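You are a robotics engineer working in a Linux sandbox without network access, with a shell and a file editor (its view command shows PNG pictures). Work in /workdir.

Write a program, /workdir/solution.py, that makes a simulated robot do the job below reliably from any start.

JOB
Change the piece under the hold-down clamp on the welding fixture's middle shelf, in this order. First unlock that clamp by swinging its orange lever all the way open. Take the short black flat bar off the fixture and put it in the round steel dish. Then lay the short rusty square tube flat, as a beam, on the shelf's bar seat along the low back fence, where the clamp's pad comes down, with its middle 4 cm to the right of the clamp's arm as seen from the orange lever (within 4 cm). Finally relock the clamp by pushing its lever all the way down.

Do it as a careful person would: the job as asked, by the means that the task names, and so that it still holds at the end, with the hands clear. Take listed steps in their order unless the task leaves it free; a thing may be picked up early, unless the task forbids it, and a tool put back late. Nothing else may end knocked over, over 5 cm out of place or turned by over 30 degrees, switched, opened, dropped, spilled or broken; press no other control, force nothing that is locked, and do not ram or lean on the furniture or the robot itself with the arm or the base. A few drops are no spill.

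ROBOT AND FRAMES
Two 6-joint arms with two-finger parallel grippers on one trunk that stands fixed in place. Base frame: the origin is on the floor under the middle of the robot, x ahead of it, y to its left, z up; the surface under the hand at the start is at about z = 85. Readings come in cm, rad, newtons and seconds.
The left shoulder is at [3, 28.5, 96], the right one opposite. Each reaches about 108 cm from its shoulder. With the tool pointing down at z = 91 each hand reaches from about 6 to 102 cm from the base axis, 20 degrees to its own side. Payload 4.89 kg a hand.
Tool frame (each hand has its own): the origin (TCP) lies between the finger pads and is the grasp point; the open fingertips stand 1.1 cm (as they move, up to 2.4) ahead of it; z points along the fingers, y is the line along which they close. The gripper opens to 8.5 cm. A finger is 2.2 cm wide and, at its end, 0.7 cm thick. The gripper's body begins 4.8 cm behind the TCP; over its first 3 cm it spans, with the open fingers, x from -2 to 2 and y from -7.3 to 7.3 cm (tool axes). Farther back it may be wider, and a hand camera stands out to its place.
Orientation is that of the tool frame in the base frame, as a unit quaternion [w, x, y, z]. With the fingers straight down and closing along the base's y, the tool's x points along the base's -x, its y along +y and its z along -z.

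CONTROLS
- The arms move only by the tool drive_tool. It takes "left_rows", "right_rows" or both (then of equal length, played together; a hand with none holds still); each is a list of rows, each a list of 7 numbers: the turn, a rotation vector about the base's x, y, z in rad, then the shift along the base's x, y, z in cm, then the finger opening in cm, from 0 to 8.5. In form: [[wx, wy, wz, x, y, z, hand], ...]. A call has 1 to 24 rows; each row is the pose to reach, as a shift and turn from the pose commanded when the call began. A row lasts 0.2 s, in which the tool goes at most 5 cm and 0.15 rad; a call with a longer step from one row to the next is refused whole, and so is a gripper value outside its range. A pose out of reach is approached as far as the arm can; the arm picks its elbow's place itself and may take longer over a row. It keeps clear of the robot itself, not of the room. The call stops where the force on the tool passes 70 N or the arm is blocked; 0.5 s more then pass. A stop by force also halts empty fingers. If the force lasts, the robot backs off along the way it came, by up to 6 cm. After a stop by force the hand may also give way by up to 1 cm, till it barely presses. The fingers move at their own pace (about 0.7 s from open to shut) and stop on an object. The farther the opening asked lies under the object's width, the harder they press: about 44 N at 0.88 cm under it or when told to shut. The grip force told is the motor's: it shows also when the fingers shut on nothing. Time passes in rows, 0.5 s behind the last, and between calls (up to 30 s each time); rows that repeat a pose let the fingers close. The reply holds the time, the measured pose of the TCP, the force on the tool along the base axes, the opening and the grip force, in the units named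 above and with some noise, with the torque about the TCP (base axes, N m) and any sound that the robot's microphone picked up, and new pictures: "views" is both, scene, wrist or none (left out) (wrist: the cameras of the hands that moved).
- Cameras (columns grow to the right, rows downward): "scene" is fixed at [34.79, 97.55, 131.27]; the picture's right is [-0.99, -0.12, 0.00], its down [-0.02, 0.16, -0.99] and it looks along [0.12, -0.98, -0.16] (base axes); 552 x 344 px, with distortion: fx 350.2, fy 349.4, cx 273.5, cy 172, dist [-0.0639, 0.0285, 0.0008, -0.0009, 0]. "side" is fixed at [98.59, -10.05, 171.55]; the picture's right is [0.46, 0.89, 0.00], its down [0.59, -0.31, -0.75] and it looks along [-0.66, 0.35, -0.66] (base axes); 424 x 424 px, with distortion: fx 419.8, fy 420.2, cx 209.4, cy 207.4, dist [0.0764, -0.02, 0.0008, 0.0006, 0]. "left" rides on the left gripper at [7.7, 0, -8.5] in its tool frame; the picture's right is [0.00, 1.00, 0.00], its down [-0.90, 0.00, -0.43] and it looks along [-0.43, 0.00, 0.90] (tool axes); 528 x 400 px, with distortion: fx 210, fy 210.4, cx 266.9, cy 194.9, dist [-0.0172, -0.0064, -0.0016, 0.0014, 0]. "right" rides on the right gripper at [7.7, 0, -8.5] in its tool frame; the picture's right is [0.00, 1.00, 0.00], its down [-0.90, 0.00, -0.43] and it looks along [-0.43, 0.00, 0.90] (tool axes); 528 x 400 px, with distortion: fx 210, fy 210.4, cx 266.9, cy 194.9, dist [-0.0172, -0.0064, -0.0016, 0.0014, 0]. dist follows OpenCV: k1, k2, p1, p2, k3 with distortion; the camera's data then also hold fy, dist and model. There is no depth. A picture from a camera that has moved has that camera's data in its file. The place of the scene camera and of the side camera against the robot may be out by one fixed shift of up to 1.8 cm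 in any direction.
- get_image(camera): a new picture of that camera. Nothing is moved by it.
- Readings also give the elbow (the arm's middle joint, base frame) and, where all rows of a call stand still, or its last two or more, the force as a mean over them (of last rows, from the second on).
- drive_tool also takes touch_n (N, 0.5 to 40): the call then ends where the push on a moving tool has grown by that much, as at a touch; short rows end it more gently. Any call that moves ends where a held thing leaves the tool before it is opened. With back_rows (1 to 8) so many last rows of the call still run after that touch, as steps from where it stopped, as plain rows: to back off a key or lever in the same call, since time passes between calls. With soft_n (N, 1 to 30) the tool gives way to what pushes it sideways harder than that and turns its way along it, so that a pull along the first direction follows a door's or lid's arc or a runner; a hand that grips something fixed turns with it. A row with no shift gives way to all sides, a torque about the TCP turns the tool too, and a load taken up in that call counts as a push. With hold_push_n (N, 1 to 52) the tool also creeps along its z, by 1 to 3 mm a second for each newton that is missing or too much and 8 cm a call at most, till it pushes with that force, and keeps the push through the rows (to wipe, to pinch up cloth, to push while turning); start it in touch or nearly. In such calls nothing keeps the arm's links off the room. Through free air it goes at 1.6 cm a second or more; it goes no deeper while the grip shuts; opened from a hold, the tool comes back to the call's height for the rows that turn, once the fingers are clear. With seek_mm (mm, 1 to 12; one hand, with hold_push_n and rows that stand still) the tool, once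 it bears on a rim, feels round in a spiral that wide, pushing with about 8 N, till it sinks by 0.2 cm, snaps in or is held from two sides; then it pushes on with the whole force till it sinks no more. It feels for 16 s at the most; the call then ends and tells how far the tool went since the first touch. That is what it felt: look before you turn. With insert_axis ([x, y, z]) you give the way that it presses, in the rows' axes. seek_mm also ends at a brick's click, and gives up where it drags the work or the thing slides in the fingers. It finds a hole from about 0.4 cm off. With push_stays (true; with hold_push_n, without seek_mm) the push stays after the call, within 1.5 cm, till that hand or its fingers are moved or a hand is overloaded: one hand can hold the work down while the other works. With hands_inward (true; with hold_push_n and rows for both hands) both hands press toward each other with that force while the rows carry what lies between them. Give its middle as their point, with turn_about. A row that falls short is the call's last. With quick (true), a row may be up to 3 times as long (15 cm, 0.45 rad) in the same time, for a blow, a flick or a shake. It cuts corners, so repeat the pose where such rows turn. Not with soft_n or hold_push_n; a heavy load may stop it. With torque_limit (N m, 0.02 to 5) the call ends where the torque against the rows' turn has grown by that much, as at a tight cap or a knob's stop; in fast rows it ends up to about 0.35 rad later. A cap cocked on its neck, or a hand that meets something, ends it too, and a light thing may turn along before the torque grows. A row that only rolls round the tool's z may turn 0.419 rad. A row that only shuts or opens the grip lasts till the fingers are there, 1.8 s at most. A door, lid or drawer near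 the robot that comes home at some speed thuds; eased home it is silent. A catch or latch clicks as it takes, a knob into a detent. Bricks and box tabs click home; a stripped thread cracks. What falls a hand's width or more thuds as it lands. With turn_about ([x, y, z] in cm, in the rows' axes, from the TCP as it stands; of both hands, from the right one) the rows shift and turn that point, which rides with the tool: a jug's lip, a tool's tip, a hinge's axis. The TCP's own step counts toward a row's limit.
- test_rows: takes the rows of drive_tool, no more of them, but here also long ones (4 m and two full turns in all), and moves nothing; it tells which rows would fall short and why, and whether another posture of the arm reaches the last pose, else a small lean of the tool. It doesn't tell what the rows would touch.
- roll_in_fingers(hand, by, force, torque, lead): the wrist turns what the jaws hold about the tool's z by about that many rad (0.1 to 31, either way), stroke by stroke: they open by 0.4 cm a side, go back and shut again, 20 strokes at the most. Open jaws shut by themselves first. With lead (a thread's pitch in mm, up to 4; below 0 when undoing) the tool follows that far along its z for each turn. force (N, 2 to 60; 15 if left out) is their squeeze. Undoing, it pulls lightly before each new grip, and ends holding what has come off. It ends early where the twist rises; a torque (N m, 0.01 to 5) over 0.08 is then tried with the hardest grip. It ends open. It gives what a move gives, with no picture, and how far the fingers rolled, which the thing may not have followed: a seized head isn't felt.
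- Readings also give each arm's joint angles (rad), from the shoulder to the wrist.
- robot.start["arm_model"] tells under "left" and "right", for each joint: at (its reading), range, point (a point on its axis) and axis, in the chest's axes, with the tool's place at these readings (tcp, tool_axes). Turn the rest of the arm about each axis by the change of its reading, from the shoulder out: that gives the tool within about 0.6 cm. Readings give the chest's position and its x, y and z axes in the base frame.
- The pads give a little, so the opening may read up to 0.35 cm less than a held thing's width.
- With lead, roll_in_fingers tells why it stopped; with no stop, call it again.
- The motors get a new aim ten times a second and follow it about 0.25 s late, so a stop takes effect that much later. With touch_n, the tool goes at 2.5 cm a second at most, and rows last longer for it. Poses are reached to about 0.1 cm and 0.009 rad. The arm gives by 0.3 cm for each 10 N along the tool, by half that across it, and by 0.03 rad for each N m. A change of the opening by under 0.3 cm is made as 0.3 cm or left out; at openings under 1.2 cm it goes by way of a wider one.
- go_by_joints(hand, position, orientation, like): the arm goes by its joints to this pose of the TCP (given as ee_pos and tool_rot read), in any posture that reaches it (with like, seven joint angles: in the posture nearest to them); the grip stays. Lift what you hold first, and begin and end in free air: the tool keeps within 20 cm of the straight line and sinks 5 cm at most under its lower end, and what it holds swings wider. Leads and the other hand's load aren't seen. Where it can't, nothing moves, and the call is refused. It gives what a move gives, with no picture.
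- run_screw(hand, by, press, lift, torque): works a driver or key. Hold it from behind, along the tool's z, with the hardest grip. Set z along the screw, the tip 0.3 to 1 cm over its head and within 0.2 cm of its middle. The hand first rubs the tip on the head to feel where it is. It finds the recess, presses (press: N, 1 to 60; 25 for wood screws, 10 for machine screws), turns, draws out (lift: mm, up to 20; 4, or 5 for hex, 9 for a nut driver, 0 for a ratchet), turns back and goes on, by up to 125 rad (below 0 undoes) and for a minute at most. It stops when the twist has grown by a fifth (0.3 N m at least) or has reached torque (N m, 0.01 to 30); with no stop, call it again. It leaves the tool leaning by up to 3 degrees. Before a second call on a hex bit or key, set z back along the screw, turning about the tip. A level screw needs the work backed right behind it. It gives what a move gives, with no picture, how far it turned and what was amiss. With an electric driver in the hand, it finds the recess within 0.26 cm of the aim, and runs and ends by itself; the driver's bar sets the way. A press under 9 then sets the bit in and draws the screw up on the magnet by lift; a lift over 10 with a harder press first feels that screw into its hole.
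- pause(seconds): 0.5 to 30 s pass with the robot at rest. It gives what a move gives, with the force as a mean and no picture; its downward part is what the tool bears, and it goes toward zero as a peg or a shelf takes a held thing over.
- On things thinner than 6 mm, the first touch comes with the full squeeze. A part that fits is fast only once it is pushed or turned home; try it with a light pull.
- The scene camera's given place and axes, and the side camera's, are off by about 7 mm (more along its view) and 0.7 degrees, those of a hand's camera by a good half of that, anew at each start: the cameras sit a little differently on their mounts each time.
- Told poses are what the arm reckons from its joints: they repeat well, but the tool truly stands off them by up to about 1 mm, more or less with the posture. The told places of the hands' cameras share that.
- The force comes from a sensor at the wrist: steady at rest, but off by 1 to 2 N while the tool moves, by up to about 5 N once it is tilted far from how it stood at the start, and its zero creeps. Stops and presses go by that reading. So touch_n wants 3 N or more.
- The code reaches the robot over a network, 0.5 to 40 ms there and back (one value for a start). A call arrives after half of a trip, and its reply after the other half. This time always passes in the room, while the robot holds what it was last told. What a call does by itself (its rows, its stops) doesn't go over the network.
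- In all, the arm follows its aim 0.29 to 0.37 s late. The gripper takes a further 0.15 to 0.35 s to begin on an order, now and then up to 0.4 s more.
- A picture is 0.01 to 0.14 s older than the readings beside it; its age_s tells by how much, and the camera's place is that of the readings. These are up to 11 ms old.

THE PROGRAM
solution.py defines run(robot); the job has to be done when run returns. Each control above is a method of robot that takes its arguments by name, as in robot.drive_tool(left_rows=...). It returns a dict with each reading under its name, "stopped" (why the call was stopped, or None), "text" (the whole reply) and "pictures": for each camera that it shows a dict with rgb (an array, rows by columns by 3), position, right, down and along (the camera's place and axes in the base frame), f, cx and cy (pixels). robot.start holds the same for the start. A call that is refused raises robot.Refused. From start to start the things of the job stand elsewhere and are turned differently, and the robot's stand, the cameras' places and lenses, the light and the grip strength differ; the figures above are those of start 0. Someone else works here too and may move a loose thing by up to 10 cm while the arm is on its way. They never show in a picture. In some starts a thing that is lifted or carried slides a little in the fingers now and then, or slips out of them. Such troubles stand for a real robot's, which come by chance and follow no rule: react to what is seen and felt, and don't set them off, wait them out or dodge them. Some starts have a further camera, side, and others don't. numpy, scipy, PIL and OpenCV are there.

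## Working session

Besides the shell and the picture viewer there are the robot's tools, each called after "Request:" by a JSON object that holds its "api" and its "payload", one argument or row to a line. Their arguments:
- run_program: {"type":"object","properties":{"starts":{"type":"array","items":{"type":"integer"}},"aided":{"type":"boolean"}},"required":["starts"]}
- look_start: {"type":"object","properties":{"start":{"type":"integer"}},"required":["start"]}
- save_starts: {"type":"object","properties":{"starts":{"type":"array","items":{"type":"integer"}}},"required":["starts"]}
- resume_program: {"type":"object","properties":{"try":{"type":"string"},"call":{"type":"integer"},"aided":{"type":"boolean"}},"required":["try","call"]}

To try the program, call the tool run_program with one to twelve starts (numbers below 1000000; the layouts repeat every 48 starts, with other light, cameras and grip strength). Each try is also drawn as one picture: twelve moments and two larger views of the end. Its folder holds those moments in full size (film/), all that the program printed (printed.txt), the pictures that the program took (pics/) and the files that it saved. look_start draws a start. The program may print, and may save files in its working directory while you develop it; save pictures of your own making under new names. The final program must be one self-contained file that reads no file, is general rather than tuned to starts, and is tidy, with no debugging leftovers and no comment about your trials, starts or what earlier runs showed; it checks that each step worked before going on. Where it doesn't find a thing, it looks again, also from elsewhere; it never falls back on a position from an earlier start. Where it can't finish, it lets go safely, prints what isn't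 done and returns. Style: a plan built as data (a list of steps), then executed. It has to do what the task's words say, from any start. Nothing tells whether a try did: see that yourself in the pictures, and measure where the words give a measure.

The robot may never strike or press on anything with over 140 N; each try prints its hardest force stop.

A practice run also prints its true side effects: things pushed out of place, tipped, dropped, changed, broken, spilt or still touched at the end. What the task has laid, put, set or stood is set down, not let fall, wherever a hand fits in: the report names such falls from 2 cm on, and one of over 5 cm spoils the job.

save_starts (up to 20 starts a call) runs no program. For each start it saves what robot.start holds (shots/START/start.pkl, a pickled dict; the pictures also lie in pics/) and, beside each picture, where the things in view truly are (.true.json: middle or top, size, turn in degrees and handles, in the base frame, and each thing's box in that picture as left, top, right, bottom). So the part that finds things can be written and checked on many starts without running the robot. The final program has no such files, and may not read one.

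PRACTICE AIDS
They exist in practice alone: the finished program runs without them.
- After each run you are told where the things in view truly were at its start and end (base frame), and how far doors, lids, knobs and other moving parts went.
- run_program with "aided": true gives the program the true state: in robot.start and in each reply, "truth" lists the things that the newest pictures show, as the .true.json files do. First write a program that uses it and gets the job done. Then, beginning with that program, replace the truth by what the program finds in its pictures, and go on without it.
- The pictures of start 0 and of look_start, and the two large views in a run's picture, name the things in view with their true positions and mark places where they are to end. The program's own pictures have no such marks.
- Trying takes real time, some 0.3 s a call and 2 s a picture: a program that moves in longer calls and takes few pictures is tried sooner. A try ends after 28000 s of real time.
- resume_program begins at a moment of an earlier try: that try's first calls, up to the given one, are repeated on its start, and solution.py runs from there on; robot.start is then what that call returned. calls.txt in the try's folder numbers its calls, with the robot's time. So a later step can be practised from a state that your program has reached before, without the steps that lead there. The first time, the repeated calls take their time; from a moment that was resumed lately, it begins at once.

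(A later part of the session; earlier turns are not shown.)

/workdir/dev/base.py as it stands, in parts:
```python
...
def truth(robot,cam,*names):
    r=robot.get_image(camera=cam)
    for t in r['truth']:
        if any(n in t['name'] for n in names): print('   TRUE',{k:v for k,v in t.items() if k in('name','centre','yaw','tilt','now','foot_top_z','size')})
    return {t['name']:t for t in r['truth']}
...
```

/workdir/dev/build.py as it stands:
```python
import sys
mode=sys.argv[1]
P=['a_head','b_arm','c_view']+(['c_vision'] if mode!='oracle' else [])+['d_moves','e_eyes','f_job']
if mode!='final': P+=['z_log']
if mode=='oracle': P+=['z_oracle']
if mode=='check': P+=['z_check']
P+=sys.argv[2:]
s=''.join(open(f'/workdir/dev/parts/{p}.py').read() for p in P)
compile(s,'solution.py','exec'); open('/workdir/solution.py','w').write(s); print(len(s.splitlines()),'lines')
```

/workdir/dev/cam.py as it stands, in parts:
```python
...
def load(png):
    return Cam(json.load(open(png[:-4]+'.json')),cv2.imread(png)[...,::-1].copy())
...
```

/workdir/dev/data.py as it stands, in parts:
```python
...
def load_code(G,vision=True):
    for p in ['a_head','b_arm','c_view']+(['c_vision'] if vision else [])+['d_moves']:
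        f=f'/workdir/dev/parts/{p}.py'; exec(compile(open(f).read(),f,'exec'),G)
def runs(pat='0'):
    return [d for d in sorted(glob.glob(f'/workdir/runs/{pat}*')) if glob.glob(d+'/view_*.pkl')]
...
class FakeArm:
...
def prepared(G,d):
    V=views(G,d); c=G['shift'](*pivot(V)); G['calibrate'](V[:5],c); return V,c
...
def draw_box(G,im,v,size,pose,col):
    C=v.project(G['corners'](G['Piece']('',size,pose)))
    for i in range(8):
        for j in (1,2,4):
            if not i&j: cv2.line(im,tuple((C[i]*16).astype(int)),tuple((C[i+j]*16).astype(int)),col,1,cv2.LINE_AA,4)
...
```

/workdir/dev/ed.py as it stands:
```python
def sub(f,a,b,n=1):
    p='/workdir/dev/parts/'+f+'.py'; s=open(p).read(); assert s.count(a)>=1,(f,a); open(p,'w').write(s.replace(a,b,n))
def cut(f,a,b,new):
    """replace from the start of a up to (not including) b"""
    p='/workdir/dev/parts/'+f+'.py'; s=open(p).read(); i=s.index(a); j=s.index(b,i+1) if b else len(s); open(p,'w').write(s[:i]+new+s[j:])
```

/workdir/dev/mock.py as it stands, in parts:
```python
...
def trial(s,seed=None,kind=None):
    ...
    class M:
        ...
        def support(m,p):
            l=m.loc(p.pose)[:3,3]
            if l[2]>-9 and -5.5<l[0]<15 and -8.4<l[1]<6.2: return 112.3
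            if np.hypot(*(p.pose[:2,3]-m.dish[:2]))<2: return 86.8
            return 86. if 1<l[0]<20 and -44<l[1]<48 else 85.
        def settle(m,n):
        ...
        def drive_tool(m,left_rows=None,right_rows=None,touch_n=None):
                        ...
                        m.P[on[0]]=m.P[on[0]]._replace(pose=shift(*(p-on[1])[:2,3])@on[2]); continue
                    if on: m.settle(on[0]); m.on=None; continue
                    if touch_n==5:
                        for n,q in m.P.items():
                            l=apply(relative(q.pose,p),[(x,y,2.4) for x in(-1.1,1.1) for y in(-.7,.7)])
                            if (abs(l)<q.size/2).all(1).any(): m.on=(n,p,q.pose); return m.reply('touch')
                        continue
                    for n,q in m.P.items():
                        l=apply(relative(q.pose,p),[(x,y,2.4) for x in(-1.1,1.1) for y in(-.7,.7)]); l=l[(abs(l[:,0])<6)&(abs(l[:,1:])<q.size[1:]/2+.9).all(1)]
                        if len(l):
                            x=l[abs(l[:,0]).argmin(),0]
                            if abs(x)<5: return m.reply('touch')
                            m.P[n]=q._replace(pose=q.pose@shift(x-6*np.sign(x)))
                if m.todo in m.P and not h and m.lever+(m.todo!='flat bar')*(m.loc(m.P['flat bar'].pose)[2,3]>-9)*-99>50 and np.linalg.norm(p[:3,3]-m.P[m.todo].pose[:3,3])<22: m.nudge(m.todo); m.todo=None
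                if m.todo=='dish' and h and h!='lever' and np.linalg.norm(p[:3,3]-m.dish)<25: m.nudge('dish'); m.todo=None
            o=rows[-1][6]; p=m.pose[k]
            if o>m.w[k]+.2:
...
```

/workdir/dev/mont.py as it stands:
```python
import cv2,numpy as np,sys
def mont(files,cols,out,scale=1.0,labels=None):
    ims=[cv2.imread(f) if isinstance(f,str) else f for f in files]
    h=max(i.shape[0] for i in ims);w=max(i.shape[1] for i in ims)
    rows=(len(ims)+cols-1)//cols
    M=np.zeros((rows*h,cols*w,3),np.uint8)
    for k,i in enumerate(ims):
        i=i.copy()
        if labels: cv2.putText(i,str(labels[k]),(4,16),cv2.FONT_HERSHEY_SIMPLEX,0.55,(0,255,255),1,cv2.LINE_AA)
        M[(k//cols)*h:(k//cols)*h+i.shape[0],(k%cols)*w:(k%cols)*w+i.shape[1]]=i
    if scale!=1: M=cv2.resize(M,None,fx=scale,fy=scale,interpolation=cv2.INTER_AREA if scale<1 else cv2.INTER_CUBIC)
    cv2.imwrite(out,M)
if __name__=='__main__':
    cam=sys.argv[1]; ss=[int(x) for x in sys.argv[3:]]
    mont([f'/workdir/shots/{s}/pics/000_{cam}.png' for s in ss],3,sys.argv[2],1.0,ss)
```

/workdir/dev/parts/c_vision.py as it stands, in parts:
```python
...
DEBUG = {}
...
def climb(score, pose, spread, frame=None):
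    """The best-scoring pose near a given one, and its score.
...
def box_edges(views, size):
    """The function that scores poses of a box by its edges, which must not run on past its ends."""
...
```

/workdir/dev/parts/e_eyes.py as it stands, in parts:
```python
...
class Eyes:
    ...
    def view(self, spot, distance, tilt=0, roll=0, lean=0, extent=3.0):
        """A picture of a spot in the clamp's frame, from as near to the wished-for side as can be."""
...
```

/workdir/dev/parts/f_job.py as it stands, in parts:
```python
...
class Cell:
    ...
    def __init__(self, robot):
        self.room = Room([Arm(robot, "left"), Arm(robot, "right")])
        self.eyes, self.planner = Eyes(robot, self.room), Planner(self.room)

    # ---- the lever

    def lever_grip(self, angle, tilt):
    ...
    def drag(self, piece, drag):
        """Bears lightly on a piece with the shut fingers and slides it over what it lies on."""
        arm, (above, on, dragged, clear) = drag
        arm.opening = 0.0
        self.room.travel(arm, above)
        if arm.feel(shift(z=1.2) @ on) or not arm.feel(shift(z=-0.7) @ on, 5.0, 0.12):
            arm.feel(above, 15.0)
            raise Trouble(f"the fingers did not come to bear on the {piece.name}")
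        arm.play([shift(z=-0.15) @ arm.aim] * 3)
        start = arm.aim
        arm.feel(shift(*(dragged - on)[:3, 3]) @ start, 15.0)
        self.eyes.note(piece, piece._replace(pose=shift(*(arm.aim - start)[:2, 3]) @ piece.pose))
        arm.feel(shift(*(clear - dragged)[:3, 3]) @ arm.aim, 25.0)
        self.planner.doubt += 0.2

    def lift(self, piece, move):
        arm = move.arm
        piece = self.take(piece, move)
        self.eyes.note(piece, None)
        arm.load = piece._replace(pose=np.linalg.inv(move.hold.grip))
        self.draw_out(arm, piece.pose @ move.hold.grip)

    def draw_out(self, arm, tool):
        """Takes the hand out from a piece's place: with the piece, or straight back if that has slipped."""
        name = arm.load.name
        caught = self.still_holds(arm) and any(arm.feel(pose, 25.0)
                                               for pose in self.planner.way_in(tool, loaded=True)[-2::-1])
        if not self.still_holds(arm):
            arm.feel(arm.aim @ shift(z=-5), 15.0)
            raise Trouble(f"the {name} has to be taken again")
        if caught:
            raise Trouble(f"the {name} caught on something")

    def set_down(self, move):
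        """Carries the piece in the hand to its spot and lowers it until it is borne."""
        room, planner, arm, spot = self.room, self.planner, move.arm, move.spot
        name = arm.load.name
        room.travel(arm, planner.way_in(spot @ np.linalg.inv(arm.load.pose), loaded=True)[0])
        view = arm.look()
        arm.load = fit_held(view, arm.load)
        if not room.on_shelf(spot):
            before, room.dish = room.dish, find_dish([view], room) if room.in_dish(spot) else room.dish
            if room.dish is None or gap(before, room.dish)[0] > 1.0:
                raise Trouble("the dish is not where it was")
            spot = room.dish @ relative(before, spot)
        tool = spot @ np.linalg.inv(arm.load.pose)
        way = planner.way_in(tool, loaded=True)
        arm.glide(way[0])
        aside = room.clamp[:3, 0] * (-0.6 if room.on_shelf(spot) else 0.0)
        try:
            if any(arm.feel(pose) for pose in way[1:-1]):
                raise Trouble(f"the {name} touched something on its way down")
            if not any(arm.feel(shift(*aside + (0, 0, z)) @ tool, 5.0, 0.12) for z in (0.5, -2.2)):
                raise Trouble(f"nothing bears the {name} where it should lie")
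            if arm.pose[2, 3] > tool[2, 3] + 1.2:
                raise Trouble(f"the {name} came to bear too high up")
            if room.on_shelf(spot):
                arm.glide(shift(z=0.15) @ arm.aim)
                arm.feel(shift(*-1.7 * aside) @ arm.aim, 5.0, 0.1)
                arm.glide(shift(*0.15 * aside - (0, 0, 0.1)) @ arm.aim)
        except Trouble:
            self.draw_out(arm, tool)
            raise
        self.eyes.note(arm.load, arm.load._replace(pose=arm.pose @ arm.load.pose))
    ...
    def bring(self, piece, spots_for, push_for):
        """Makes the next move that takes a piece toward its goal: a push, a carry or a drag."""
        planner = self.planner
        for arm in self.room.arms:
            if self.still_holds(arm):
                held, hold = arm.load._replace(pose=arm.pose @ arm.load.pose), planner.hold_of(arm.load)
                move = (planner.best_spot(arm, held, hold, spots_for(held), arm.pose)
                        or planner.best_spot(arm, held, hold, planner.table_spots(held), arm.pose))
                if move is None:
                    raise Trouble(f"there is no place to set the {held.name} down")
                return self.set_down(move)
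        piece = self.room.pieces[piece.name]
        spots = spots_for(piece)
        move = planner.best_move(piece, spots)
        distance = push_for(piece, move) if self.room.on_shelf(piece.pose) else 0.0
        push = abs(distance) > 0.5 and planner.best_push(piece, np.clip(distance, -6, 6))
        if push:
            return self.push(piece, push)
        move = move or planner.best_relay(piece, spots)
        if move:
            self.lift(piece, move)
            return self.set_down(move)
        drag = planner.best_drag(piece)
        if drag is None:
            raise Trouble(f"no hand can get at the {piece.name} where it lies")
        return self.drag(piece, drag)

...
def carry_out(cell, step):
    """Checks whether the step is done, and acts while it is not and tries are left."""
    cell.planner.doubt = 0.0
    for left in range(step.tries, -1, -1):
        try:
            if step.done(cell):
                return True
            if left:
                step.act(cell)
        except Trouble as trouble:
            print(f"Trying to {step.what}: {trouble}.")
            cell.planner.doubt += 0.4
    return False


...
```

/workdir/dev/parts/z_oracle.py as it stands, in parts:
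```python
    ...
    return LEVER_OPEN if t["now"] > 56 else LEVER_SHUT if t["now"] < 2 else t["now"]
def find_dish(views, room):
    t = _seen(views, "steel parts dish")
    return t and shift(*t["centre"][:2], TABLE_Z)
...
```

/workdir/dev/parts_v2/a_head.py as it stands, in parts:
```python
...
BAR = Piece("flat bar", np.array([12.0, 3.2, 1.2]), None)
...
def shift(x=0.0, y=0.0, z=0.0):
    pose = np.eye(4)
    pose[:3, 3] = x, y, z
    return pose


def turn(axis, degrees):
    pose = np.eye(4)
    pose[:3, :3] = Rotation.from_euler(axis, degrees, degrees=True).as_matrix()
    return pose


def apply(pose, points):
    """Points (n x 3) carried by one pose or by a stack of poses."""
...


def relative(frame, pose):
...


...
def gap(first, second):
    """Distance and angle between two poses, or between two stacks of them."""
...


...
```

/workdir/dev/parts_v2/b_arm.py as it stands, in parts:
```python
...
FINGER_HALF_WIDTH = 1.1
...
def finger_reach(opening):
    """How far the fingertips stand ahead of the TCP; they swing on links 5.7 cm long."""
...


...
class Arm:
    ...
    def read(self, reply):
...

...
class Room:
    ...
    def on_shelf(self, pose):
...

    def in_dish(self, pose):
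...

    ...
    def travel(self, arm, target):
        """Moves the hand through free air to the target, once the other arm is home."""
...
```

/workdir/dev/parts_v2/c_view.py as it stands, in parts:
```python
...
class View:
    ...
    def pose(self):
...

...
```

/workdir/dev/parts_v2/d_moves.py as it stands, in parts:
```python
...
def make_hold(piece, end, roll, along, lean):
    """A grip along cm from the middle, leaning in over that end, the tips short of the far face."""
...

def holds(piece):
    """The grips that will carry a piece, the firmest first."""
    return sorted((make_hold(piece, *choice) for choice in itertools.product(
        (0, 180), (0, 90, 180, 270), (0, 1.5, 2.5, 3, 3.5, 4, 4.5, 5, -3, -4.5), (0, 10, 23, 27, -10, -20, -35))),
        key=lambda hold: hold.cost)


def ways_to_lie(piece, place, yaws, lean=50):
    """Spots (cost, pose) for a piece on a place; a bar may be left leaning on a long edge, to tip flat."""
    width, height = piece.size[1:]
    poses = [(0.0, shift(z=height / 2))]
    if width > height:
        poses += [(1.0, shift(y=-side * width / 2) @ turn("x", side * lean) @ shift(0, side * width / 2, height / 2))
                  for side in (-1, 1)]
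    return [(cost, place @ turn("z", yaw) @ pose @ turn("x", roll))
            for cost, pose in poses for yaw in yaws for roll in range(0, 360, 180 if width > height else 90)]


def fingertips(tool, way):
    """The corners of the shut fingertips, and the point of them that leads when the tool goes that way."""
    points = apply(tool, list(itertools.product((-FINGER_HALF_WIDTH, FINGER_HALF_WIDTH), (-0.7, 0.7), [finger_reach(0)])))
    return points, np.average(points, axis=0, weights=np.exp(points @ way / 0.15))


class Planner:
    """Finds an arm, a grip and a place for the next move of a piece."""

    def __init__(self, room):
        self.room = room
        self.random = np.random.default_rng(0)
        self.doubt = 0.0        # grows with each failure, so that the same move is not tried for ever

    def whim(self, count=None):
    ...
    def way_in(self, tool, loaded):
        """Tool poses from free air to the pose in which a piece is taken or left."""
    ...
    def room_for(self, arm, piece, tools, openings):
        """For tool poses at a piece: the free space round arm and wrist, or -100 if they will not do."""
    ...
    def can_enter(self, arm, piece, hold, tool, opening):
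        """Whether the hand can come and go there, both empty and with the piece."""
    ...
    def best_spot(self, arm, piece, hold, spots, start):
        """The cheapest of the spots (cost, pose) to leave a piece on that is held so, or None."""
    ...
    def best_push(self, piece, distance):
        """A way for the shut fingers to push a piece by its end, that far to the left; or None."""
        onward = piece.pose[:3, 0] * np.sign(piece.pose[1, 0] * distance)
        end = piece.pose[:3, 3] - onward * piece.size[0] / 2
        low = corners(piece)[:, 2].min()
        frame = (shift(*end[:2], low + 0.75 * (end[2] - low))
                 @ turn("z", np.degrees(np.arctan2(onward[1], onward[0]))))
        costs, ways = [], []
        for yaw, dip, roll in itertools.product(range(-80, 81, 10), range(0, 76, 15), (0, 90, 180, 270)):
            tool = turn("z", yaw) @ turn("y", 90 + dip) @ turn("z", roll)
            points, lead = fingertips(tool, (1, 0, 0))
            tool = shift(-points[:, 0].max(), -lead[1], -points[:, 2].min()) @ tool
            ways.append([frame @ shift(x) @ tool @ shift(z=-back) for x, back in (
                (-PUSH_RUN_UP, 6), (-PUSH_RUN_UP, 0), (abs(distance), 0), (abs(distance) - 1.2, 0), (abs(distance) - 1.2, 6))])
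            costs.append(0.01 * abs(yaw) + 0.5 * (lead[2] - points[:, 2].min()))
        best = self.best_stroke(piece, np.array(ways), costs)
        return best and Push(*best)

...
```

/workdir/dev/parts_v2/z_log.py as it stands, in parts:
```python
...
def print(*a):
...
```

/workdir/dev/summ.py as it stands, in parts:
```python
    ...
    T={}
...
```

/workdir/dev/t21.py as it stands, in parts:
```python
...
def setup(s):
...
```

```bash
cd /workdir; export OMP_NUM_THREADS=1 OPENBLAS_NUM_THREADS=1; cat > dev/t25.py <<'EOF'
import sys; sys.path.insert(0,'/workdir/dev')
from t21 import *
from multiprocessing import Pool
def feas(s):
    room,pl=setup(s); out=[f'start {s} {room.clamp[:2,3]}']
    for x,y in ((8.5,-6.6),(8.5,-7.3),(6,-6.6)):
      row=[]
      for a in (60,70,77,83,90,97,105,115):
        p=BAR._replace(pose=room.clamp@shift(x,y,-6.2)@turn('z',a)); room.pieces[p.name]=p; ok=set()
        H=[(c,make_hold(p,*c)) for c in itertools.product((0,180),(90,270),(3,4,4.5,5,5.5),(0,10,16,23,27,32,38,45,55,65,80))]
        tools=np.array([p.pose@h.grip for c,h in H])
        for arm in room.arms:
            f=pl.room_for(arm,p,tools,(1.2,3.4))
            for i in np.flatnonzero(f>0):
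                if pl.can_enter(arm,p,H[i][1],tools[i],3.4): ok.add((arm.side[0],H[i][0][3]))
        row.append(f"{a}:"+','.join(f'{k}{l}' for k,l in sorted(ok)))
      out.append(f'  {x},{y} '+'  '.join(row))
    return '\n'.join(out)
with Pool(2) as p:
    for r in p.imap(feas,[5,6,18,3]): print(r)
EOF
python dev/t25.py
```

```text
start 5 [74.9 13.8]
  8.5,-6.6 60:  70:l45,r45,r55,r65  77:l38,r38,r45,r55,r65  83:l27,l32,r27,r32,r38,r45,r55  90:l16,l23,l27,r16,r23,r27,r32,r38,r45  97:l10,l16,r10,r16,r23,r27,r32,r38  105:l0,l10,r0,r16,r23,r27  115:l0,r10,r16
  8.5,-7.3 60:l55,r55,r65,r80  70:l45,r45,r55,r65  77:l32,l38,r32,r38,r45,r55,r65  83:l23,l27,l32,r23,r27,r32,r38,r45,r55  90:l16,l23,l27,r16,r23,r27,r32,r38,r45  97:l10,l16,r10,r16,r23,r27,r32,r38  105:l0,l10,r0,r10,r16,r23,r27,r32  115:l0,r10,r16
  6,-6.6 60:  70:l32,l38,l45,r32,r38,r45,r55,r65,r80  77:l32,l38,r32,r38,r45,r55,r65  83:l23,l27,l32,r23,r27,r32,r38,r45,r55,r65  90:l16,l23,l27,r16,r23,r27,r32,r38,r45,r55  97:l10,l16,l23,r10,r16,r23,r27,r32,r38,r45  105:l0,l10,r0,r10,r16,r23,r27,r32,r38  115:l0,r0,r10,r16,r23,r27
start 6 [79.9 18.8]
  8.5,-6.6 60:  70:l45,r45,r55,r65  77:l38,l45,r38,r45,r55,r65  83:l27,l32,l38,r27,r32,r38,r45,r55  90:l16,l23,l27,l32,r16,r23,r27,r32,r38,r45  97:l10,l16,l23,r10,r27,r32,r38  105:l0,l10,l16,r23,r27  115:l0,r10
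  8.5,-7.3 60:l55,r55,r65,r80  70:l45,r45,r55,r65  77:l32,l38,l45,r32,r38,r45,r55,r65  83:l23,l27,l32,l38,r23,r27,r32,r38,r45,r55  90:l16,l23,l27,l32,r16,r23,r27,r32,r38,r45  97:l10,l16,l23,r10,r23,r27,r32,r38  105:l0,l10,r16,r23,r27  115:l0,r10,r16
  6,-6.6 60:  70:l32,l38,l45,r32,r38,r45,r55,r65,r80  77:l32,l38,l45,r32,r38,r45,r55,r65  83:l23,l27,l32,l38,r23,r27,r32,r38,r45,r55,r65  90:l16,l23,l27,l32,r16,r23,r27,r32,r38,r45,r55  97:l10,l16,l23,l27,r10,r16,r23,r27,r32,r38,r45  105:l0,l10,l16,r0,r10,r16,r23,r27,r32,r38  115:l0,r0,r10,r16,r23,r27
start 18 [79.9 28.8]
  8.5,-6.6 60:  70:l45,l55,r65  77:l38,l45,r55  83:l27,l32,l38,r55  90:l16,l23,l27,l32,r45  97:l10,l16,l23,l27,r32  105:l0,l10,l16  115:l0
  8.5,-7.3 60:l55,l65,r55,r80  70:l45,l55,r45,r65  77:l32,l38,l45,r32,r55  83:l23,l27,l32,l38,r23,r45,r55  90:l16,l23,l27,l32,r38,r45  97:l10,l16,l23,l27,r32,r38  105:l0,l10,l16,r23  115:l0
  6,-6.6 60:  70:l32,l38,l45,l55,r32,r38,r45,r55,r65,r80  77:l32,l38,l45,r32,r38,r45,r55,r65  83:l23,l27,l32,l38,l45,r23,r27,r32,r38,r45,r55,r65  90:l16,l23,l27,l32,l38,r16,r23,r27,r32,r38,r45,r55  97:l10,l16,l23,l27,r10,r16,r32,r38,r45  105:l0,l10,l16,l23,r0,r23,r27,r32,r38  115:l0,l10,r16,r23
start 3 [84.9 13.8]
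  8.5,-6.6 60:  70:l45,r45,r55,r65  77:l38,r38,r45,r55,r65  83:l27,l32,r27,r32,r38,r45,r55  90:l16,l23,l27,r16,r23,r27,r32,r38,r45  97:l10,l16,r10,r16,r23,r27,r32,r38  105:l0,l10,r0,r16,r23,r27  115:r10,r16
  8.5,-7.3 60:l55,r55,r65,r80  70:l45,r45,r55,r65  77:l32,l38,r32,r38,r45,r55,r65  83:l23,l27,l32,r23,r27,r32,r38,r45,r55  90:l16,l23,l27,r16,r23,r27,r32,r38,r45  97:l10,l16,r10,r16,r23,r27,r32,r38  105:l0,l10,r0,r10,r16,r23,r27,r32  115:l0,r10,r16
  6,-6.6 60:  70:l32,l38,l45,r32,r38,r45,r55,r65,r80  77:l32,l38,l45,r32,r38,r45,r55,r65  83:l23,l27,l32,l38,r23,r27,r32,r38,r45,r55,r65  90:l16,l23,l27,l32,r16,r23,r27,r32,r38,r45,r55  97:l10,l16,l23,r10,r16,r23,r27,r32,r38,r45  105:l0,l10,l16,r0,r10,r16,r23,r27,r32,r38  115:l0,r0,r10,r16,r23,r27
```

```bash
cd /workdir/dev && cat > /tmp/e3.py <<'EOF'
import sys; sys.path.insert(0,'/workdir/dev')
from ed import *
cut('d_moves','def holds(','def ways_to_lie(','''def holds(piece):
    """The grips that will carry a piece, the firmest first; one on a bar's faces may lean far."""
    found, flat = [], piece.size[1] > piece.size[2]
    for end, roll, along in itertools.product((0, 180), (0, 90, 180, 270), (0, 1.5, 2.5, 3, 3.5, 4, 4.5, 5, -3, -4.5)):
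        leans = (0, 10, 23, 27, -10, -20, -35) + ((32, 38, 45, 55) if flat and roll % 180 and along > 3 else ())
        found += [make_hold(piece, end, roll, along, lean) for lean in leans]
    return sorted(found, key=lambda hold: hold.cost)


''')
cut('d_moves','def fingertips(','class Planner','''def fingertips(tool, way, height=3.0):
    """Points on the shut fingertips, up to a height over the lowest, and the one that leads along a way."""
    across = np.linspace(-1, 1, 9)
    points = apply(tool, list(itertools.product(FINGER_HALF_WIDTH * across, 0.7 * across, [finger_reach(0)])))
    points = points[points[:, 2] < points[:, 2].min() + height]
    return points, np.average(points, axis=0, weights=np.exp(points @ way / 0.1))


''')
sub('d_moves','''            points, lead = fingertips(tool, (1, 0, 0))
''','''            points, lead = fingertips(tool, (1, 0, 0), 1.25 * (end[2] - low))
''')
sub('d_moves','''0.5 * (lead[2] - points[:, 2].min()))''','''1.2 * (lead[2] - points[:, 2].min()))''')
sub('f_job','''        self.planner.doubt += 0.2
''','')
sub('f_job','''                step.act(cell)
''','''                step.act(cell)
                cell.planner.doubt += 0.15
''')
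s=open('/workdir/dev/mock.py').read()
a="l=apply(relative(q.pose,p),[(x,y,2.4) for x in(-1.1,1.1) for y in(-.7,.7)]); l=l[(abs(l[:,0])<6)&(abs(l[:,1:])<q.size[1:]/2+.9).all(1)]"
assert a in s
s=s.replace(a,"l=apply(relative(q.pose,p),[(x,y,2.4) for x in np.linspace(-1.1,1.1,9) for y in np.linspace(-.7,.7,9)]); l=l[(abs(l[:,0])<6)&(abs(l[:,1:])<q.size[1:]/2).all(1)]")
s=s.replace("return 86. if 1<l[0]<20","return 86.2 if 1<l[0]<20")
open('/workdir/dev/mock.py','w').write(s)
EOF
python /tmp/e3.py && export OMP_NUM_THREADS=1 OPENBLAS_NUM_THREADS=1 && cd /workdir && for seed in 0 2 3 4; do python dev/mock.py 0 $seed 5 40 3 6 28 46 18 13; done | sed 's/\.[0-9]* calls/ calls/' | cut -c1-230
```

```text
ok   5 0 px75,14 flat bar ['flat bar->[ 6.7 -0.6] 93'] [] clock 266 calls 124 cpu 15.4
ok   40 0 px85,14 flat bar ['flat bar->[8.5 1. ] 86'] [] clock 332 calls 146 cpu 21.7
ok   3 0 px85,14 flat bar ['flat bar->[8.4 4.8] 91'] [] clock 336 calls 146 cpu 21.6
ok   6 0 px80,19 flat bar ['flat bar->[ 6.1 -6. ] 95'] [] clock 238 calls 115 cpu 10.6
ok   28 0 px80,19 flat bar ['flat bar->[9.2 3.4] 84'] [] clock 309 calls 139 cpu 19.8
ok   46 0 px80,19 flat bar ['flat bar->[ 6.  -0.2] 95'] [] clock 274 calls 129 cpu 13.7
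ok   18 0 px80,29 flat bar ['flat bar->[9.4 0.8] 83'] [] clock 315 calls 145 cpu 24.4
ok   13 0 px70,9 flat bar ['flat bar->[ 5.7 -5.6] 95', 'short'] [] clock 232 calls 118 cpu 12.4
ok   5 2 px75,14 flat bar ['flat bar->[ 6.  -1.9] 90'] [] clock 288 calls 131 cpu 18.4
ok   40 2 px85,14 flat bar ['flat bar->[ 6.  -5.6] 95'] [] clock 259 calls 120 cpu 13.9
ok   3 2 px85,14 flat bar ['flat bar->[ 7.1 -1.3] 85'] [] clock 290 calls 133 cpu 16.7
ok   6 2 px80,19 flat bar ['flat bar->[9.1 2.1] 83'] [] clock 312 calls 141 cpu 18.9
ok   28 2 px80,19 flat bar ['flat bar->[5.4 4.1] 86'] [] clock 308 calls 140 cpu 20.0
ok   46 2 px80,19 flat bar ['flat bar->[ 5.8 -6.9] 94'] [] clock 227 calls 113 cpu 10.4
ok   18 2 px80,29 flat bar ['flat bar->[ 5.1 -1.5] 90'] [] clock 293 calls 134 cpu 19.1
ok   13 2 px70,9 flat bar ['flat bar->[8.7 1.4] 86', 'short'] [] clock 305 calls 142 cpu 20.7
ok   5 3 px75,14 flat bar ['flat bar->[ 5.5 -5. ] 86'] [] clock 305 calls 138 cpu 19.1
ok   40 3 px85,14 flat bar ['flat bar->[8.7 1.5] 94'] [] clock 331 calls 147 cpu 23.0
ok   3 3 px85,14 flat bar ['flat bar->[8.6 1.4] 83'] [] clock 319 calls 144 cpu 18.8
ok   6 3 px80,19 flat bar ['flat bar->[ 8.6 -0.3] 83'] [] clock 300 calls 134 cpu 17.0
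ok   28 3 px80,19 flat bar ['flat bar->[5.8 2.4] 95'] [] clock 312 calls 143 cpu 22.0
ok   46 3 px80,19 flat bar ['flat bar->[ 6.2 -2. ] 87'] [] clock 300 calls 134 cpu 15.8
ok   18 3 px80,29 flat bar ['flat bar->[ 6.8 -1.4] 86'] [] clock 282 calls 129 cpu 15.3
ok   13 3 px70,9 flat bar ['flat bar->[ 5.4 -0.6] 91', 'short'] [] clock 263 calls 131 cpu 16.5
ok   5 4 px75,14 flat bar ['flat bar->[ 7.4 -6.7] 90'] [] clock 231 calls 113 cpu 11.2
ok   40 4 px85,14 flat bar ['flat bar->[5.8 1.4] 96'] [] clock 334 calls 147 cpu 20.0
ok   3 4 px85,14 flat bar ['flat bar->[9.5 0.1] 90'] [] clock 294 calls 133 cpu 14.7
ok   6 4 px80,19 flat bar ['flat bar->[7.7 0.6] 91'] [] clock 306 calls 139 cpu 18.0
ok   28 4 px80,19 flat bar ['flat bar->[ 5.6 -4.6] 88'] [] clock 303 calls 135 cpu 17.1
ok   46 4 px80,19 flat bar ['flat bar->[ 9.9 -0.6] 91'] [] clock 296 calls 136 cpu 15.3
ok   18 4 px80,29 flat bar ['flat bar->[9.7 3.8] 90'] [] clock 340 calls 148 cpu 20.5
ok   13 4 px70,9 flat bar ['flat bar->[ 6.1 -5.2] 94', 'short'] [] clock 231 calls 120 cpu 11.7
```

```bash
cd /workdir/dev && cat > t26.py <<'EOF'
"""held fits, with the nominal pose displaced along the piece"""
import sys,json,time; sys.path.insert(0,'/workdir/dev')
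from data import *
from multiprocessing import Pool
N={'flat bar':'flat bar','square tube':'rusty tube end'}
def cases():
    f='/workdir/dev/held.pkl'
    if os.path.exists(f): return pickle.load(open(f,'rb'))
    G={}; load_code(G); out=[]
    for d in runs():
        if d[14:17]<'012': continue
        V,c=prepared(G,d)
        for v in V:
            t=v.load and v.truth.get(N[v.load.name])
            if t and v.opening>0.7: out.append((d[14:],v.r,v.arm.mount,t))
    pickle.dump(out,open(f,'wb')); return out
C=cases()
def job(a):
    var,k=a; G={}; load_code(G); exec(var,G); out=[]
    for d,r,mount,t in C[k::2]:
        arm=FakeArm(r['side']); arm.pose=r['tool']; arm.width=r['opening']; arm.mount=mount
        v=G['View'](r['pic'],arm); L=G['Piece'](*r['load']); T=G['relative'](v.tool,G['shift'](*t['centre']))[:3,3]; E=[]
        for dx in (0,-3,1,3):
            f=G['fit_held'](v,L._replace(pose=L.pose@G['shift'](dx))); E.append(L.pose[:3,:3].T@(f.pose[:3,3]-T))
            if dx==0: ang=G['gap'](f.pose,L.pose)[1]; sc=G['DEBUG']['held'][0]
        out.append((d,r['call'],L.name[:4],L.pose[:3,:3].T@(T-L.pose[:3,3]),np.array(E),ang,sc))
    return out
if __name__=='__main__':
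  with Pool(2) as p:
    for var in sys.argv[1:]:
        R=sum(p.map(job,[(open(var).read() if var.endswith('.py') else var,k) for k in (0,1)]),[])
        E=np.linalg.norm(np.array([r[4] for r in R]),axis=-1); print(var,len(R),'\n',np.percentile(E,[50,90,100],axis=0).T.round(2).tolist())
        for r in sorted(R,key=lambda r:-np.linalg.norm(r[4][0]))[:6]: print('  ',*r[:3],'true-nom',r[3],'err',r[4][0],'ang %.0f sc %.2f'%r[5:7],np.linalg.norm(r[4],axis=1))
        print('  largest true-nom',[(r[0],r[3].round(1).tolist(),round(r[5])) for r in sorted(R,key=lambda r:-np.linalg.norm(r[3]))[:6]])
EOF
cat > /tmp/h1.py <<'EOF'
def fit_held(view, load):
    """The piece in the hand as it lies now: it may be off along its length, or turned between the fingers."""
    edges, pads = box_edges([view], load.size), view.tool @ turn("x", 90)
    gripped = np.linalg.inv(view.tool @ load.pose) @ pads
    length = (view.tool @ load.pose)[:3, 0]

    def score(poses):
        slide = np.abs(apply(gripped, relative(poses, pads)[:, :3, 3]) - gripped[:3, 3])
        return (edges(poses @ np.linalg.inv(gripped)) - 0.03 * slide[:, 0] - KA * np.linalg.norm(slide[:, 1:], axis=1)
                - 0.002 * gap(poses, pads)[1])

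    poses = np.array([pads @ turn("z", angle) @ np.linalg.inv(gripped) @ shift(x) @ gripped for angle in range(-30, 31, 2) for x in np.arange(-5, 5.01, 0.1)])
    pose, best = climb(score, poses[score(poses).argmax()], np.array([0.15, 0.15, 0.07, 0, 0, 1.0]), pads)
    DEBUG["held"] = best, score(pads[None])[0]
    pose = relative(view.tool, pose @ np.linalg.inv(gripped))
    return load._replace(pose=shift(y=load.pose[1, 3] - pose[1, 3]) @ pose)
KA=0.1
EOF
sed 's/KA=0.1/KA=0.25/' /tmp/h1.py > /tmp/h2.py; cd /workdir; export OMP_NUM_THREADS=1 OPENBLAS_NUM_THREADS=1; time python dev/t26.py pass /tmp/h1.py /tmp/h2.py
```

```text
pass 37 
 [[0.17, 0.43, 1.14], [2.94, 4.08, 4.9], [0.74, 1.07, 1.84], [2.83, 3.26, 4.72]]
   012_start13 69 flat true-nom [0.36 0.98 0.02] err [ 0.88  0.72 -0.02] ang 27 sc 0.51 [1.14 3.33 1.62 3.24]
   019_start7 85 flat true-nom [ 0.28 -0.06 -0.96] err [-0.2   0.06  0.89] ang 0 sc 0.44 [0.91 2.63 1.09 1.85]
   019_start7 74 flat true-nom [-0.02 -0.01  0.04] err [-0.07  0.01  0.49] ang 6 sc 0.38 [0.5  3.47 0.51 2.84]
   019_start7 260 squa true-nom [ 0.18 -0.03  0.02] err [-0.02  0.03 -0.43] ang 6 sc 0.45 [0.44 1.85 0.42 3.15]
   018_start9 42 flat true-nom [-0.1  -0.1  -0.01] err [ 0.06  0.1  -0.4 ] ang 5 sc 0.73 [0.42 2.59 0.77 2.97]
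   018_start12 69 squa true-nom [-0.04  0.02  0.11] err [ 0.08 -0.02 -0.39] ang 2 sc 0.63 [0.4  4.9  0.84 2.3 ]
  largest true-nom [('012_start13', [0.4, 1.0, 0.0], 27), ('020_start31', [-0.2, -0.1, 1.0], 9), ('019_start7', [0.3, -0.1, -1.0], 0), ('017_start1', [-0.2, -0.0, -0.4], 8), ('012_start29', [-0.3, -0.0, -0.2], 3), ('018_start9', [-0.1, 0.0, -0.3], 3)]
/tmp/h1.py 37 
 [[0.24, 0.6, 3.15], [0.3, 3.86, 5.01], [0.28, 0.84, 3.15], [0.29, 2.75, 4.04]]
   014_start13 56 flat true-nom [-0.02  0.05 -0.02] err [-0.07  3.15  0.02] ang 29 sc 0.53 [3.15 3.91 3.15 0.41]
   019_start7 85 flat true-nom [ 0.28 -0.06 -0.96] err [-0.11  0.06  1.  ] ang 1 sc 0.45 [1.01 1.01 1.02 1.02]
   014_start5 55 flat true-nom [0.12 0.   0.02] err [-0.73  0.18 -0.02] ang 1 sc 0.69 [0.75 4.06 0.75 0.75]
   019_start7 74 flat true-nom [-0.02 -0.01  0.04] err [0.3  0.01 0.54] ang 8 sc 0.38 [0.61 3.41 0.91 2.79]
   018_start9 42 flat true-nom [-0.1  -0.1  -0.01] err [ 0.19  0.1  -0.55] ang 4 sc 0.75 [0.59 0.59 0.61 0.61]
   018_start9 67 squa true-nom [-0.09  0.03 -0.33] err [ 0.36 -0.03 -0.36] ang 4 sc 0.53 [0.51 5.01 0.62 0.62]
  largest true-nom [('012_start13', [0.4, 1.0, 0.0], 11), ('020_start31', [-0.2, -0.1, 1.0], 9), ('019_start7', [0.3, -0.1, -1.0], 1), ('017_start1', [-0.2, -0.0, -0.4], 7), ('012_start29', [-0.3, -0.0, -0.2], 2), ('018_start9', [-0.1, 0.0, -0.3], 4)]
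/tmp/h2.py 37 
 [[0.19, 0.44, 3.14], [0.25, 3.84, 5.01], [0.21, 0.68, 3.14], [0.23, 2.69, 4.01]]
   014_start13 56 flat true-nom [-0.02  0.05 -0.02] err [-0.06  3.14  0.02] ang 29 sc 0.52 [3.14 3.73 3.14 0.12]
   019_start7 85 flat true-nom [ 0.28 -0.06 -0.96] err [-0.11  0.06  1.02] ang 1 sc 0.45 [1.02 1.02 1.02 1.02]
   019_start7 74 flat true-nom [-0.02 -0.01  0.04] err [0.29 0.01 0.54] ang 8 sc 0.38 [0.61 3.15 0.9  2.66]
   014_start5 55 flat true-nom [0.12 0.   0.02] err [-0.48  0.02 -0.02] ang 0 sc 0.68 [0.48 4.08 0.48 0.48]
   019_start7 260 squa true-nom [ 0.18 -0.03  0.02] err [ 0.01  0.03 -0.42] ang 7 sc 0.46 [0.42 0.42 0.42 0.42]
   020_start31 90 flat true-nom [-0.24 -0.06  0.97] err [-0.26  0.06 -0.26] ang 9 sc 0.69 [0.37 0.42 0.37 0.37]
  largest true-nom [('012_start13', [0.4, 1.0, 0.0], 11), ('020_start31', [-0.2, -0.1, 1.0], 9), ('019_start7', [0.3, -0.1, -1.0], 1), ('017_start1', [-0.2, -0.0, -0.4], 7), ('012_start29', [-0.3, -0.0, -0.2], 2), ('018_start9', [-0.1, 0.0, -0.3], 3)]
real	2m10.076s
user	3m16.634s
sys	0m3.460s
```

```bash
cd /workdir; export OMP_NUM_THREADS=1 OPENBLAS_NUM_THREADS=1; cat > dev/t27.py <<'EOF'
import sys; sys.path.insert(0,'/workdir/dev')
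from t26 import *
G={}; load_code(G); exec(open(sys.argv[1]).read() if sys.argv[1].endswith('.py') else '',G); ims=[]
for d,r,mount,t in C:
    if (d,r['call']) not in eval(sys.argv[2]): continue
    arm=FakeArm(r['side']); arm.pose=r['tool']; arm.width=r['opening']; arm.mount=mount
    v=G['View'](r['pic'],arm); L=G['Piece'](*r['load']); f=G['fit_held'](v,L)
    im=bgr(v,1.6); ims.append(im[20:400,130:400].copy()); draw_box(G,im,v,L.size,v.tool@L.pose,(255,0,0)); draw_box(G,im,v,L.size,v.tool@f.pose,(0,255,0)); ims.append(im[20:400,130:400]); print(d,t['tilt'],t['yaw'],np.linalg.inv(L.pose)[:3,2:].T)
mont(ims,4,'dev/m1.png',1,range(len(ims)))
EOF
python dev/t27.py x "[('012_start13',69),('014_start13',56),('014_start5',55),('019_start7',85)]"
```

```text
012_start13 120 -129.0 [[-0.39  0.92  0.  ]
 [ 4.5  -1.97 -0.  ]]
014_start13 58 -150.0 [[-0.39  0.92  0.  ]
 [ 5.   -2.37 -0.  ]]
014_start5 122 135.0 [[-0.45  0.89  0.  ]
 [ 5.   -2.36 -0.  ]]
019_start7 10 -45.0 [[ 0.17 -0.   -0.99]
 [ 4.36 -0.    1.68]]
```

View /workdir/dev/m1.png

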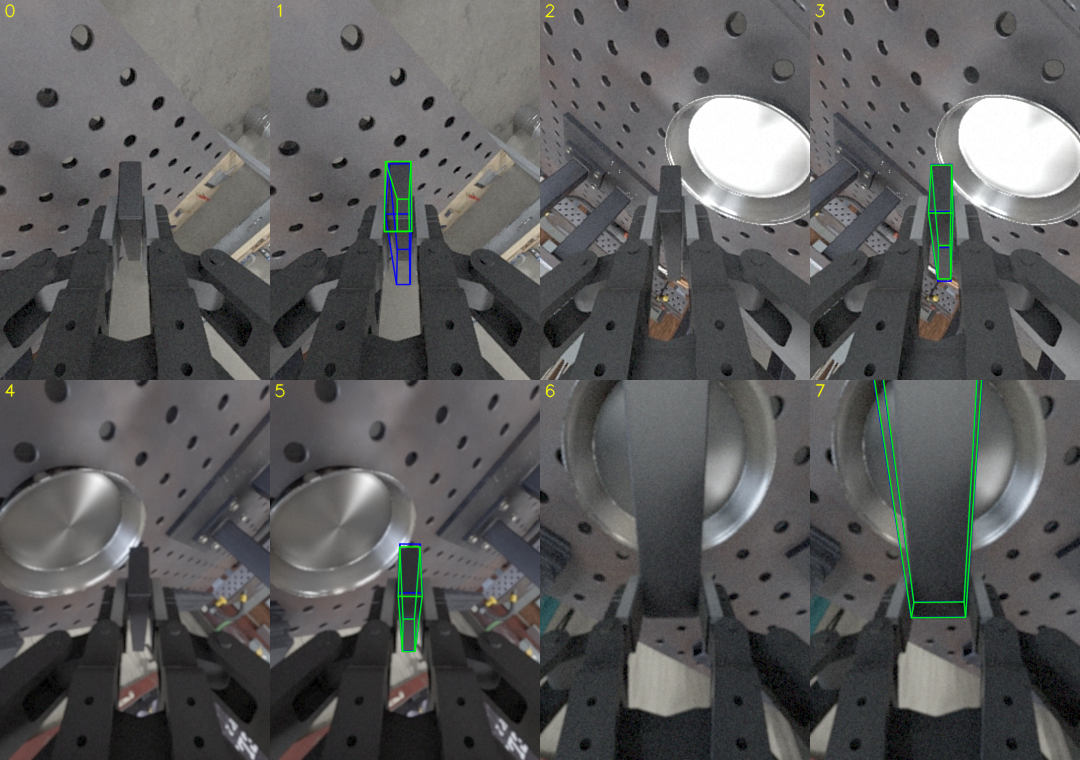

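```bash
cd /workdir; export OMP_NUM_THREADS=1 OPENBLAS_NUM_THREADS=1; cat > /tmp/h3.py <<'EOF'
def fit_held(view, load):
    """The piece in the hand as it lies now: it may be off along its length, or turned between the fingers."""
    edges, pads = box_edges([view], load.size), view.tool @ turn("x", 90)
    gripped = np.linalg.inv(view.tool @ load.pose) @ pads

    def score(poses):
        slide = np.abs(apply(gripped, relative(poses, pads)[:, :3, 3]) - gripped[:3, 3])
        return (edges(poses @ np.linalg.inv(gripped)) - KX * slide[:, 0] - KA * np.linalg.norm(slide[:, 1:], axis=1)
                - KR * gap(poses, pads)[1])

    poses = np.array([pads @ turn("z", angle) @ np.linalg.inv(gripped) @ shift(x,y,z) @ gripped for angle in range(-18, 19, 2) for x in np.arange(-4, 4.01, 0.1) for y,z in [gripped[1:3,:2].sum(axis=1)*0+np.cross(gripped[:3,2],(1,0,0))[1:]*k for k in (-.2,0,.2)]])
    pose, best = climb(score, poses[score(poses).argmax()], np.array([0.1, 0.1, 0.07, 0, 0, 1.0]), pads)
    DEBUG["held"] = best, score(pads[None])[0]
    pose = relative(view.tool, pose @ np.linalg.inv(gripped))
    return load._replace(pose=shift(y=load.pose[1, 3] - pose[1, 3]) @ pose)
KX,KA,KR=0.04,0.15,0.003
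EOF
sed 's/KX,KA,KR=.*/KX,KA,KR=0.06,0.2,0.005/' /tmp/h3.py > /tmp/h4.py;  python dev/t26.py /tmp/h3.py /tmp/h4.py | grep -v largest
```

```text
/tmp/h3.py 37 
 [[0.19, 0.43, 1.02], [0.29, 3.11, 5.01], [0.22, 0.51, 1.02], [0.27, 2.75, 3.68]]
   019_start7 85 flat true-nom [ 0.28 -0.06 -0.96] err [-0.11  0.06  1.01] ang 1 sc 0.45 [1.02 3.31 1.02 1.02]
   019_start7 74 flat true-nom [-0.02 -0.01  0.04] err [0.29 0.01 0.54] ang 8 sc 0.37 [0.62 3.16 0.9  2.77]
   014_start5 55 flat true-nom [0.12 0.   0.02] err [-0.5   0.02 -0.02] ang 0 sc 0.68 [0.5  0.57 0.5  0.5 ]
   018_start12 69 squa true-nom [-0.04  0.02  0.11] err [ 0.1  -0.02 -0.43] ang 2 sc 0.63 [0.44 0.44 0.47 0.47]
   019_start7 260 squa true-nom [ 0.18 -0.03  0.02] err [ 0.    0.03 -0.42] ang 7 sc 0.45 [0.42 0.42 0.42 2.93]
   012_start3 118 squa true-nom [ 0.01  0.   -0.05] err [-0.36 -0.   -0.16] ang 1 sc 0.69 [0.4  0.51 0.05 0.05]
/tmp/h4.py 37 
 [[0.16, 0.41, 1.02], [0.29, 3.19, 5.01], [0.22, 0.45, 1.02], [0.27, 2.85, 3.68]]
   019_start7 85 flat true-nom [ 0.28 -0.06 -0.96] err [-0.11  0.06  1.01] ang 1 sc 0.44 [1.02 3.47 1.02 1.02]
   019_start7 74 flat true-nom [-0.02 -0.01  0.04] err [0.29 0.01 0.52] ang 8 sc 0.34 [0.6  3.44 0.9  2.74]
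   014_start5 55 flat true-nom [0.12 0.   0.02] err [-0.47  0.01 -0.02] ang 0 sc 0.67 [0.48 3.03 0.48 0.48]
   018_start12 69 squa true-nom [-0.04  0.02  0.11] err [ 0.08 -0.02 -0.41] ang 2 sc 0.61 [0.41 0.41 0.43 0.43]
   019_start7 260 squa true-nom [ 0.18 -0.03  0.02] err [-0.    0.03 -0.41] ang 7 sc 0.43 [0.41 0.41 0.42 2.93]
   020_start31 90 flat true-nom [-0.24 -0.06  0.97] err [-0.22  0.06 -0.25] ang 9 sc 0.66 [0.34 1.81 0.34 0.34]
```

```bash
cd /workdir/dev && cat > /tmp/e4.py <<'EOF'
import sys; sys.path.insert(0,'/workdir/dev')
from ed import *
cut('c_vision','def fit_held(','def find_dish(','''def fit_held(view, load):
    """The piece in the hand as it lies now: it may be off along its length, or turned between the fingers."""
    edges, meant = box_edges([view], load.size), view.tool @ load.pose

    def score(poses):
        """Of poses that look alike, the one nearest to the meant grip is believed."""
        slide = np.abs(relative(poses, view.tool) - np.linalg.inv(load.pose))[:, :3, 3]
        return edges(poses) - slide @ (0.06, 0.2, 0.2) - 0.005 * gap(poses, meant)[1]

    turned = [view.tool @ turn("y", angle) @ shift(z=z) @ load.pose
              for angle in range(-18, 19, 2) for z in (-0.2, 0, 0.2)]
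    poses = np.array([pose @ shift(x) for pose in turned for x in np.arange(-4, 4.01, 0.1)])
    pose, best = climb(score, poses[score(poses).argmax()], np.array([0.1, 0.07, 0.1, 0, 1.0, 0]), view.tool)
    DEBUG["held"] = best, score(meant[None])[0]
    pose = relative(view.tool, pose)
    return load._replace(pose=shift(y=load.pose[1, 3] - pose[1, 3]) @ pose)


''')
sub('f_job','''Planner(self.room)

''','''Planner(self.room)
        self.attempts = 0       # how often it was tried to set down the piece in the hand

''')
sub('f_job','''        arm.load = piece._replace(pose=np.linalg.inv(move.hold.grip))
''','''        arm.load, self.attempts = piece._replace(pose=np.linalg.inv(move.hold.grip)), 0
''')
sub('f_job','''        name = arm.load.name
        room.travel(arm, planner.way_in(spot @''','''        name, self.attempts = arm.load.name, self.attempts + 1
        room.travel(arm, planner.way_in(spot @''')
sub('f_job','''        if not room.on_shelf(spot):
            before, room.dish = room.dish, find_dish([view], room) if room.in_dish(spot) else room.dish
''','''        if room.in_dish(spot):
            before, room.dish = room.dish, find_dish([view], room)
''')
sub('f_job','''            if arm.pose[2, 3] > tool[2, 3] + 1.2:
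''','''            if arm.pose[2, 3] > tool[2, 3] + 1.2 and (room.on_shelf(spot) or room.in_dish(spot)):
''')
sub('f_job','''                move = (planner.best_spot(arm, held, hold, spots_for(held), arm.pose)
''','''                move = (self.attempts < 3 and planner.best_spot(arm, held, hold, spots_for(held), arm.pose)
''')
EOF
python /tmp/e4.py; cd /workdir; export OMP_NUM_THREADS=1 OPENBLAS_NUM_THREADS=1; python dev/t26.py pass | head -4; python dev/build.py check
```

```text
pass 37 
 [[0.15, 0.41, 1.02], [0.28, 3.2, 5.01], [0.19, 0.43, 1.0], [0.28, 2.78, 3.7]]
   019_start7 85 flat true-nom [ 0.28 -0.06 -0.96] err [-0.11  0.06  1.01] ang 1 sc 0.44 [1.02 3.47 1.   1.  ]
   019_start7 74 flat true-nom [-0.02 -0.01  0.04] err [0.28 0.01 0.55] ang 8 sc 0.34 [0.62 3.47 0.89 2.74]
1823 lines
```

Request:
{"api": "run_program", "payload": {
  "starts": [40],
  "aided": true
}}

```text
start 40: the program ran to its end; ended at 803 s after 327 calls; force stops 0; side effects: none; picture: runs/021_start40/film.png
truly, at the start (base frame, cm): middle clamp lever middle [77.8, 13.8, 116.8], turned to -0.0 degrees (shut 0.0, open 58.0); flat bar middle [94.0, 10.0, 112.9], turned -90.0 degrees; steel parts dish middle [66.3, -23.9, 87.1], turned -9.0 degrees; rusty tube end middle [73.7, 21.9, 86.3], turned -89.0 degrees; crossbar seat top [95.4, 15.1, 112.3], turned -90.0 degrees
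truly, at the end (base frame, cm): middle clamp lever middle [77.8, 13.8, 116.8], turned to -0.0 degrees (shut 0.0, open 58.0); flat bar middle [66.0, -23.5, 87.4], turned -141.0 degrees; steel parts dish middle [66.3, -23.9, 87.1], turned -10.0 degrees; rusty tube end middle [95.3, 10.2, 113.6], turned 91.0 degrees; crossbar seat top [95.4, 15.1, 112.3], turned -90.0 degrees
truly, parts that move: middle clamp lever turns from 0 (shut) to 58 (open) degrees: -0 at the start, -0 to 58 on the way, -0 at the end; middle clamp bar turns from -1 (shut) to 82 (open) degrees: -0 at the start, -0 to 79.8 on the way, 0 at the end; right clamp bar turns from -1 (shut) to 82 (open) degrees: 0 at the start, 0 to 0 on the way, -0 at the end; right push clamp lever turns from 0 (shut) to 98 (open) degrees: 0 at the start, 0 to 0 on the way, 0 at the end; right clamp lever turns from 0 (shut) to 58 (open) degrees: -0 at the start, -0 to -0 on the way, 0 at the end; left clamp bar turns from -1 (shut) to 82 (open) degrees: 0 at the start, 0 to 0 on the way, -0 at the end; left push clamp plunger slides from -1 (shut) to 14 (open) mm: 12.1 at the start, 12.1 to 12.1 on the way, 12.1 at the end; left push clamp lever turns from 0 (shut) to 98 (open) degrees: 98 at the start, 98 to 98 on the way, 98 at the end
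Not done: see that everything is still in place; take the hands away.
clock 803.0 calls 327 cpu 118.0
```

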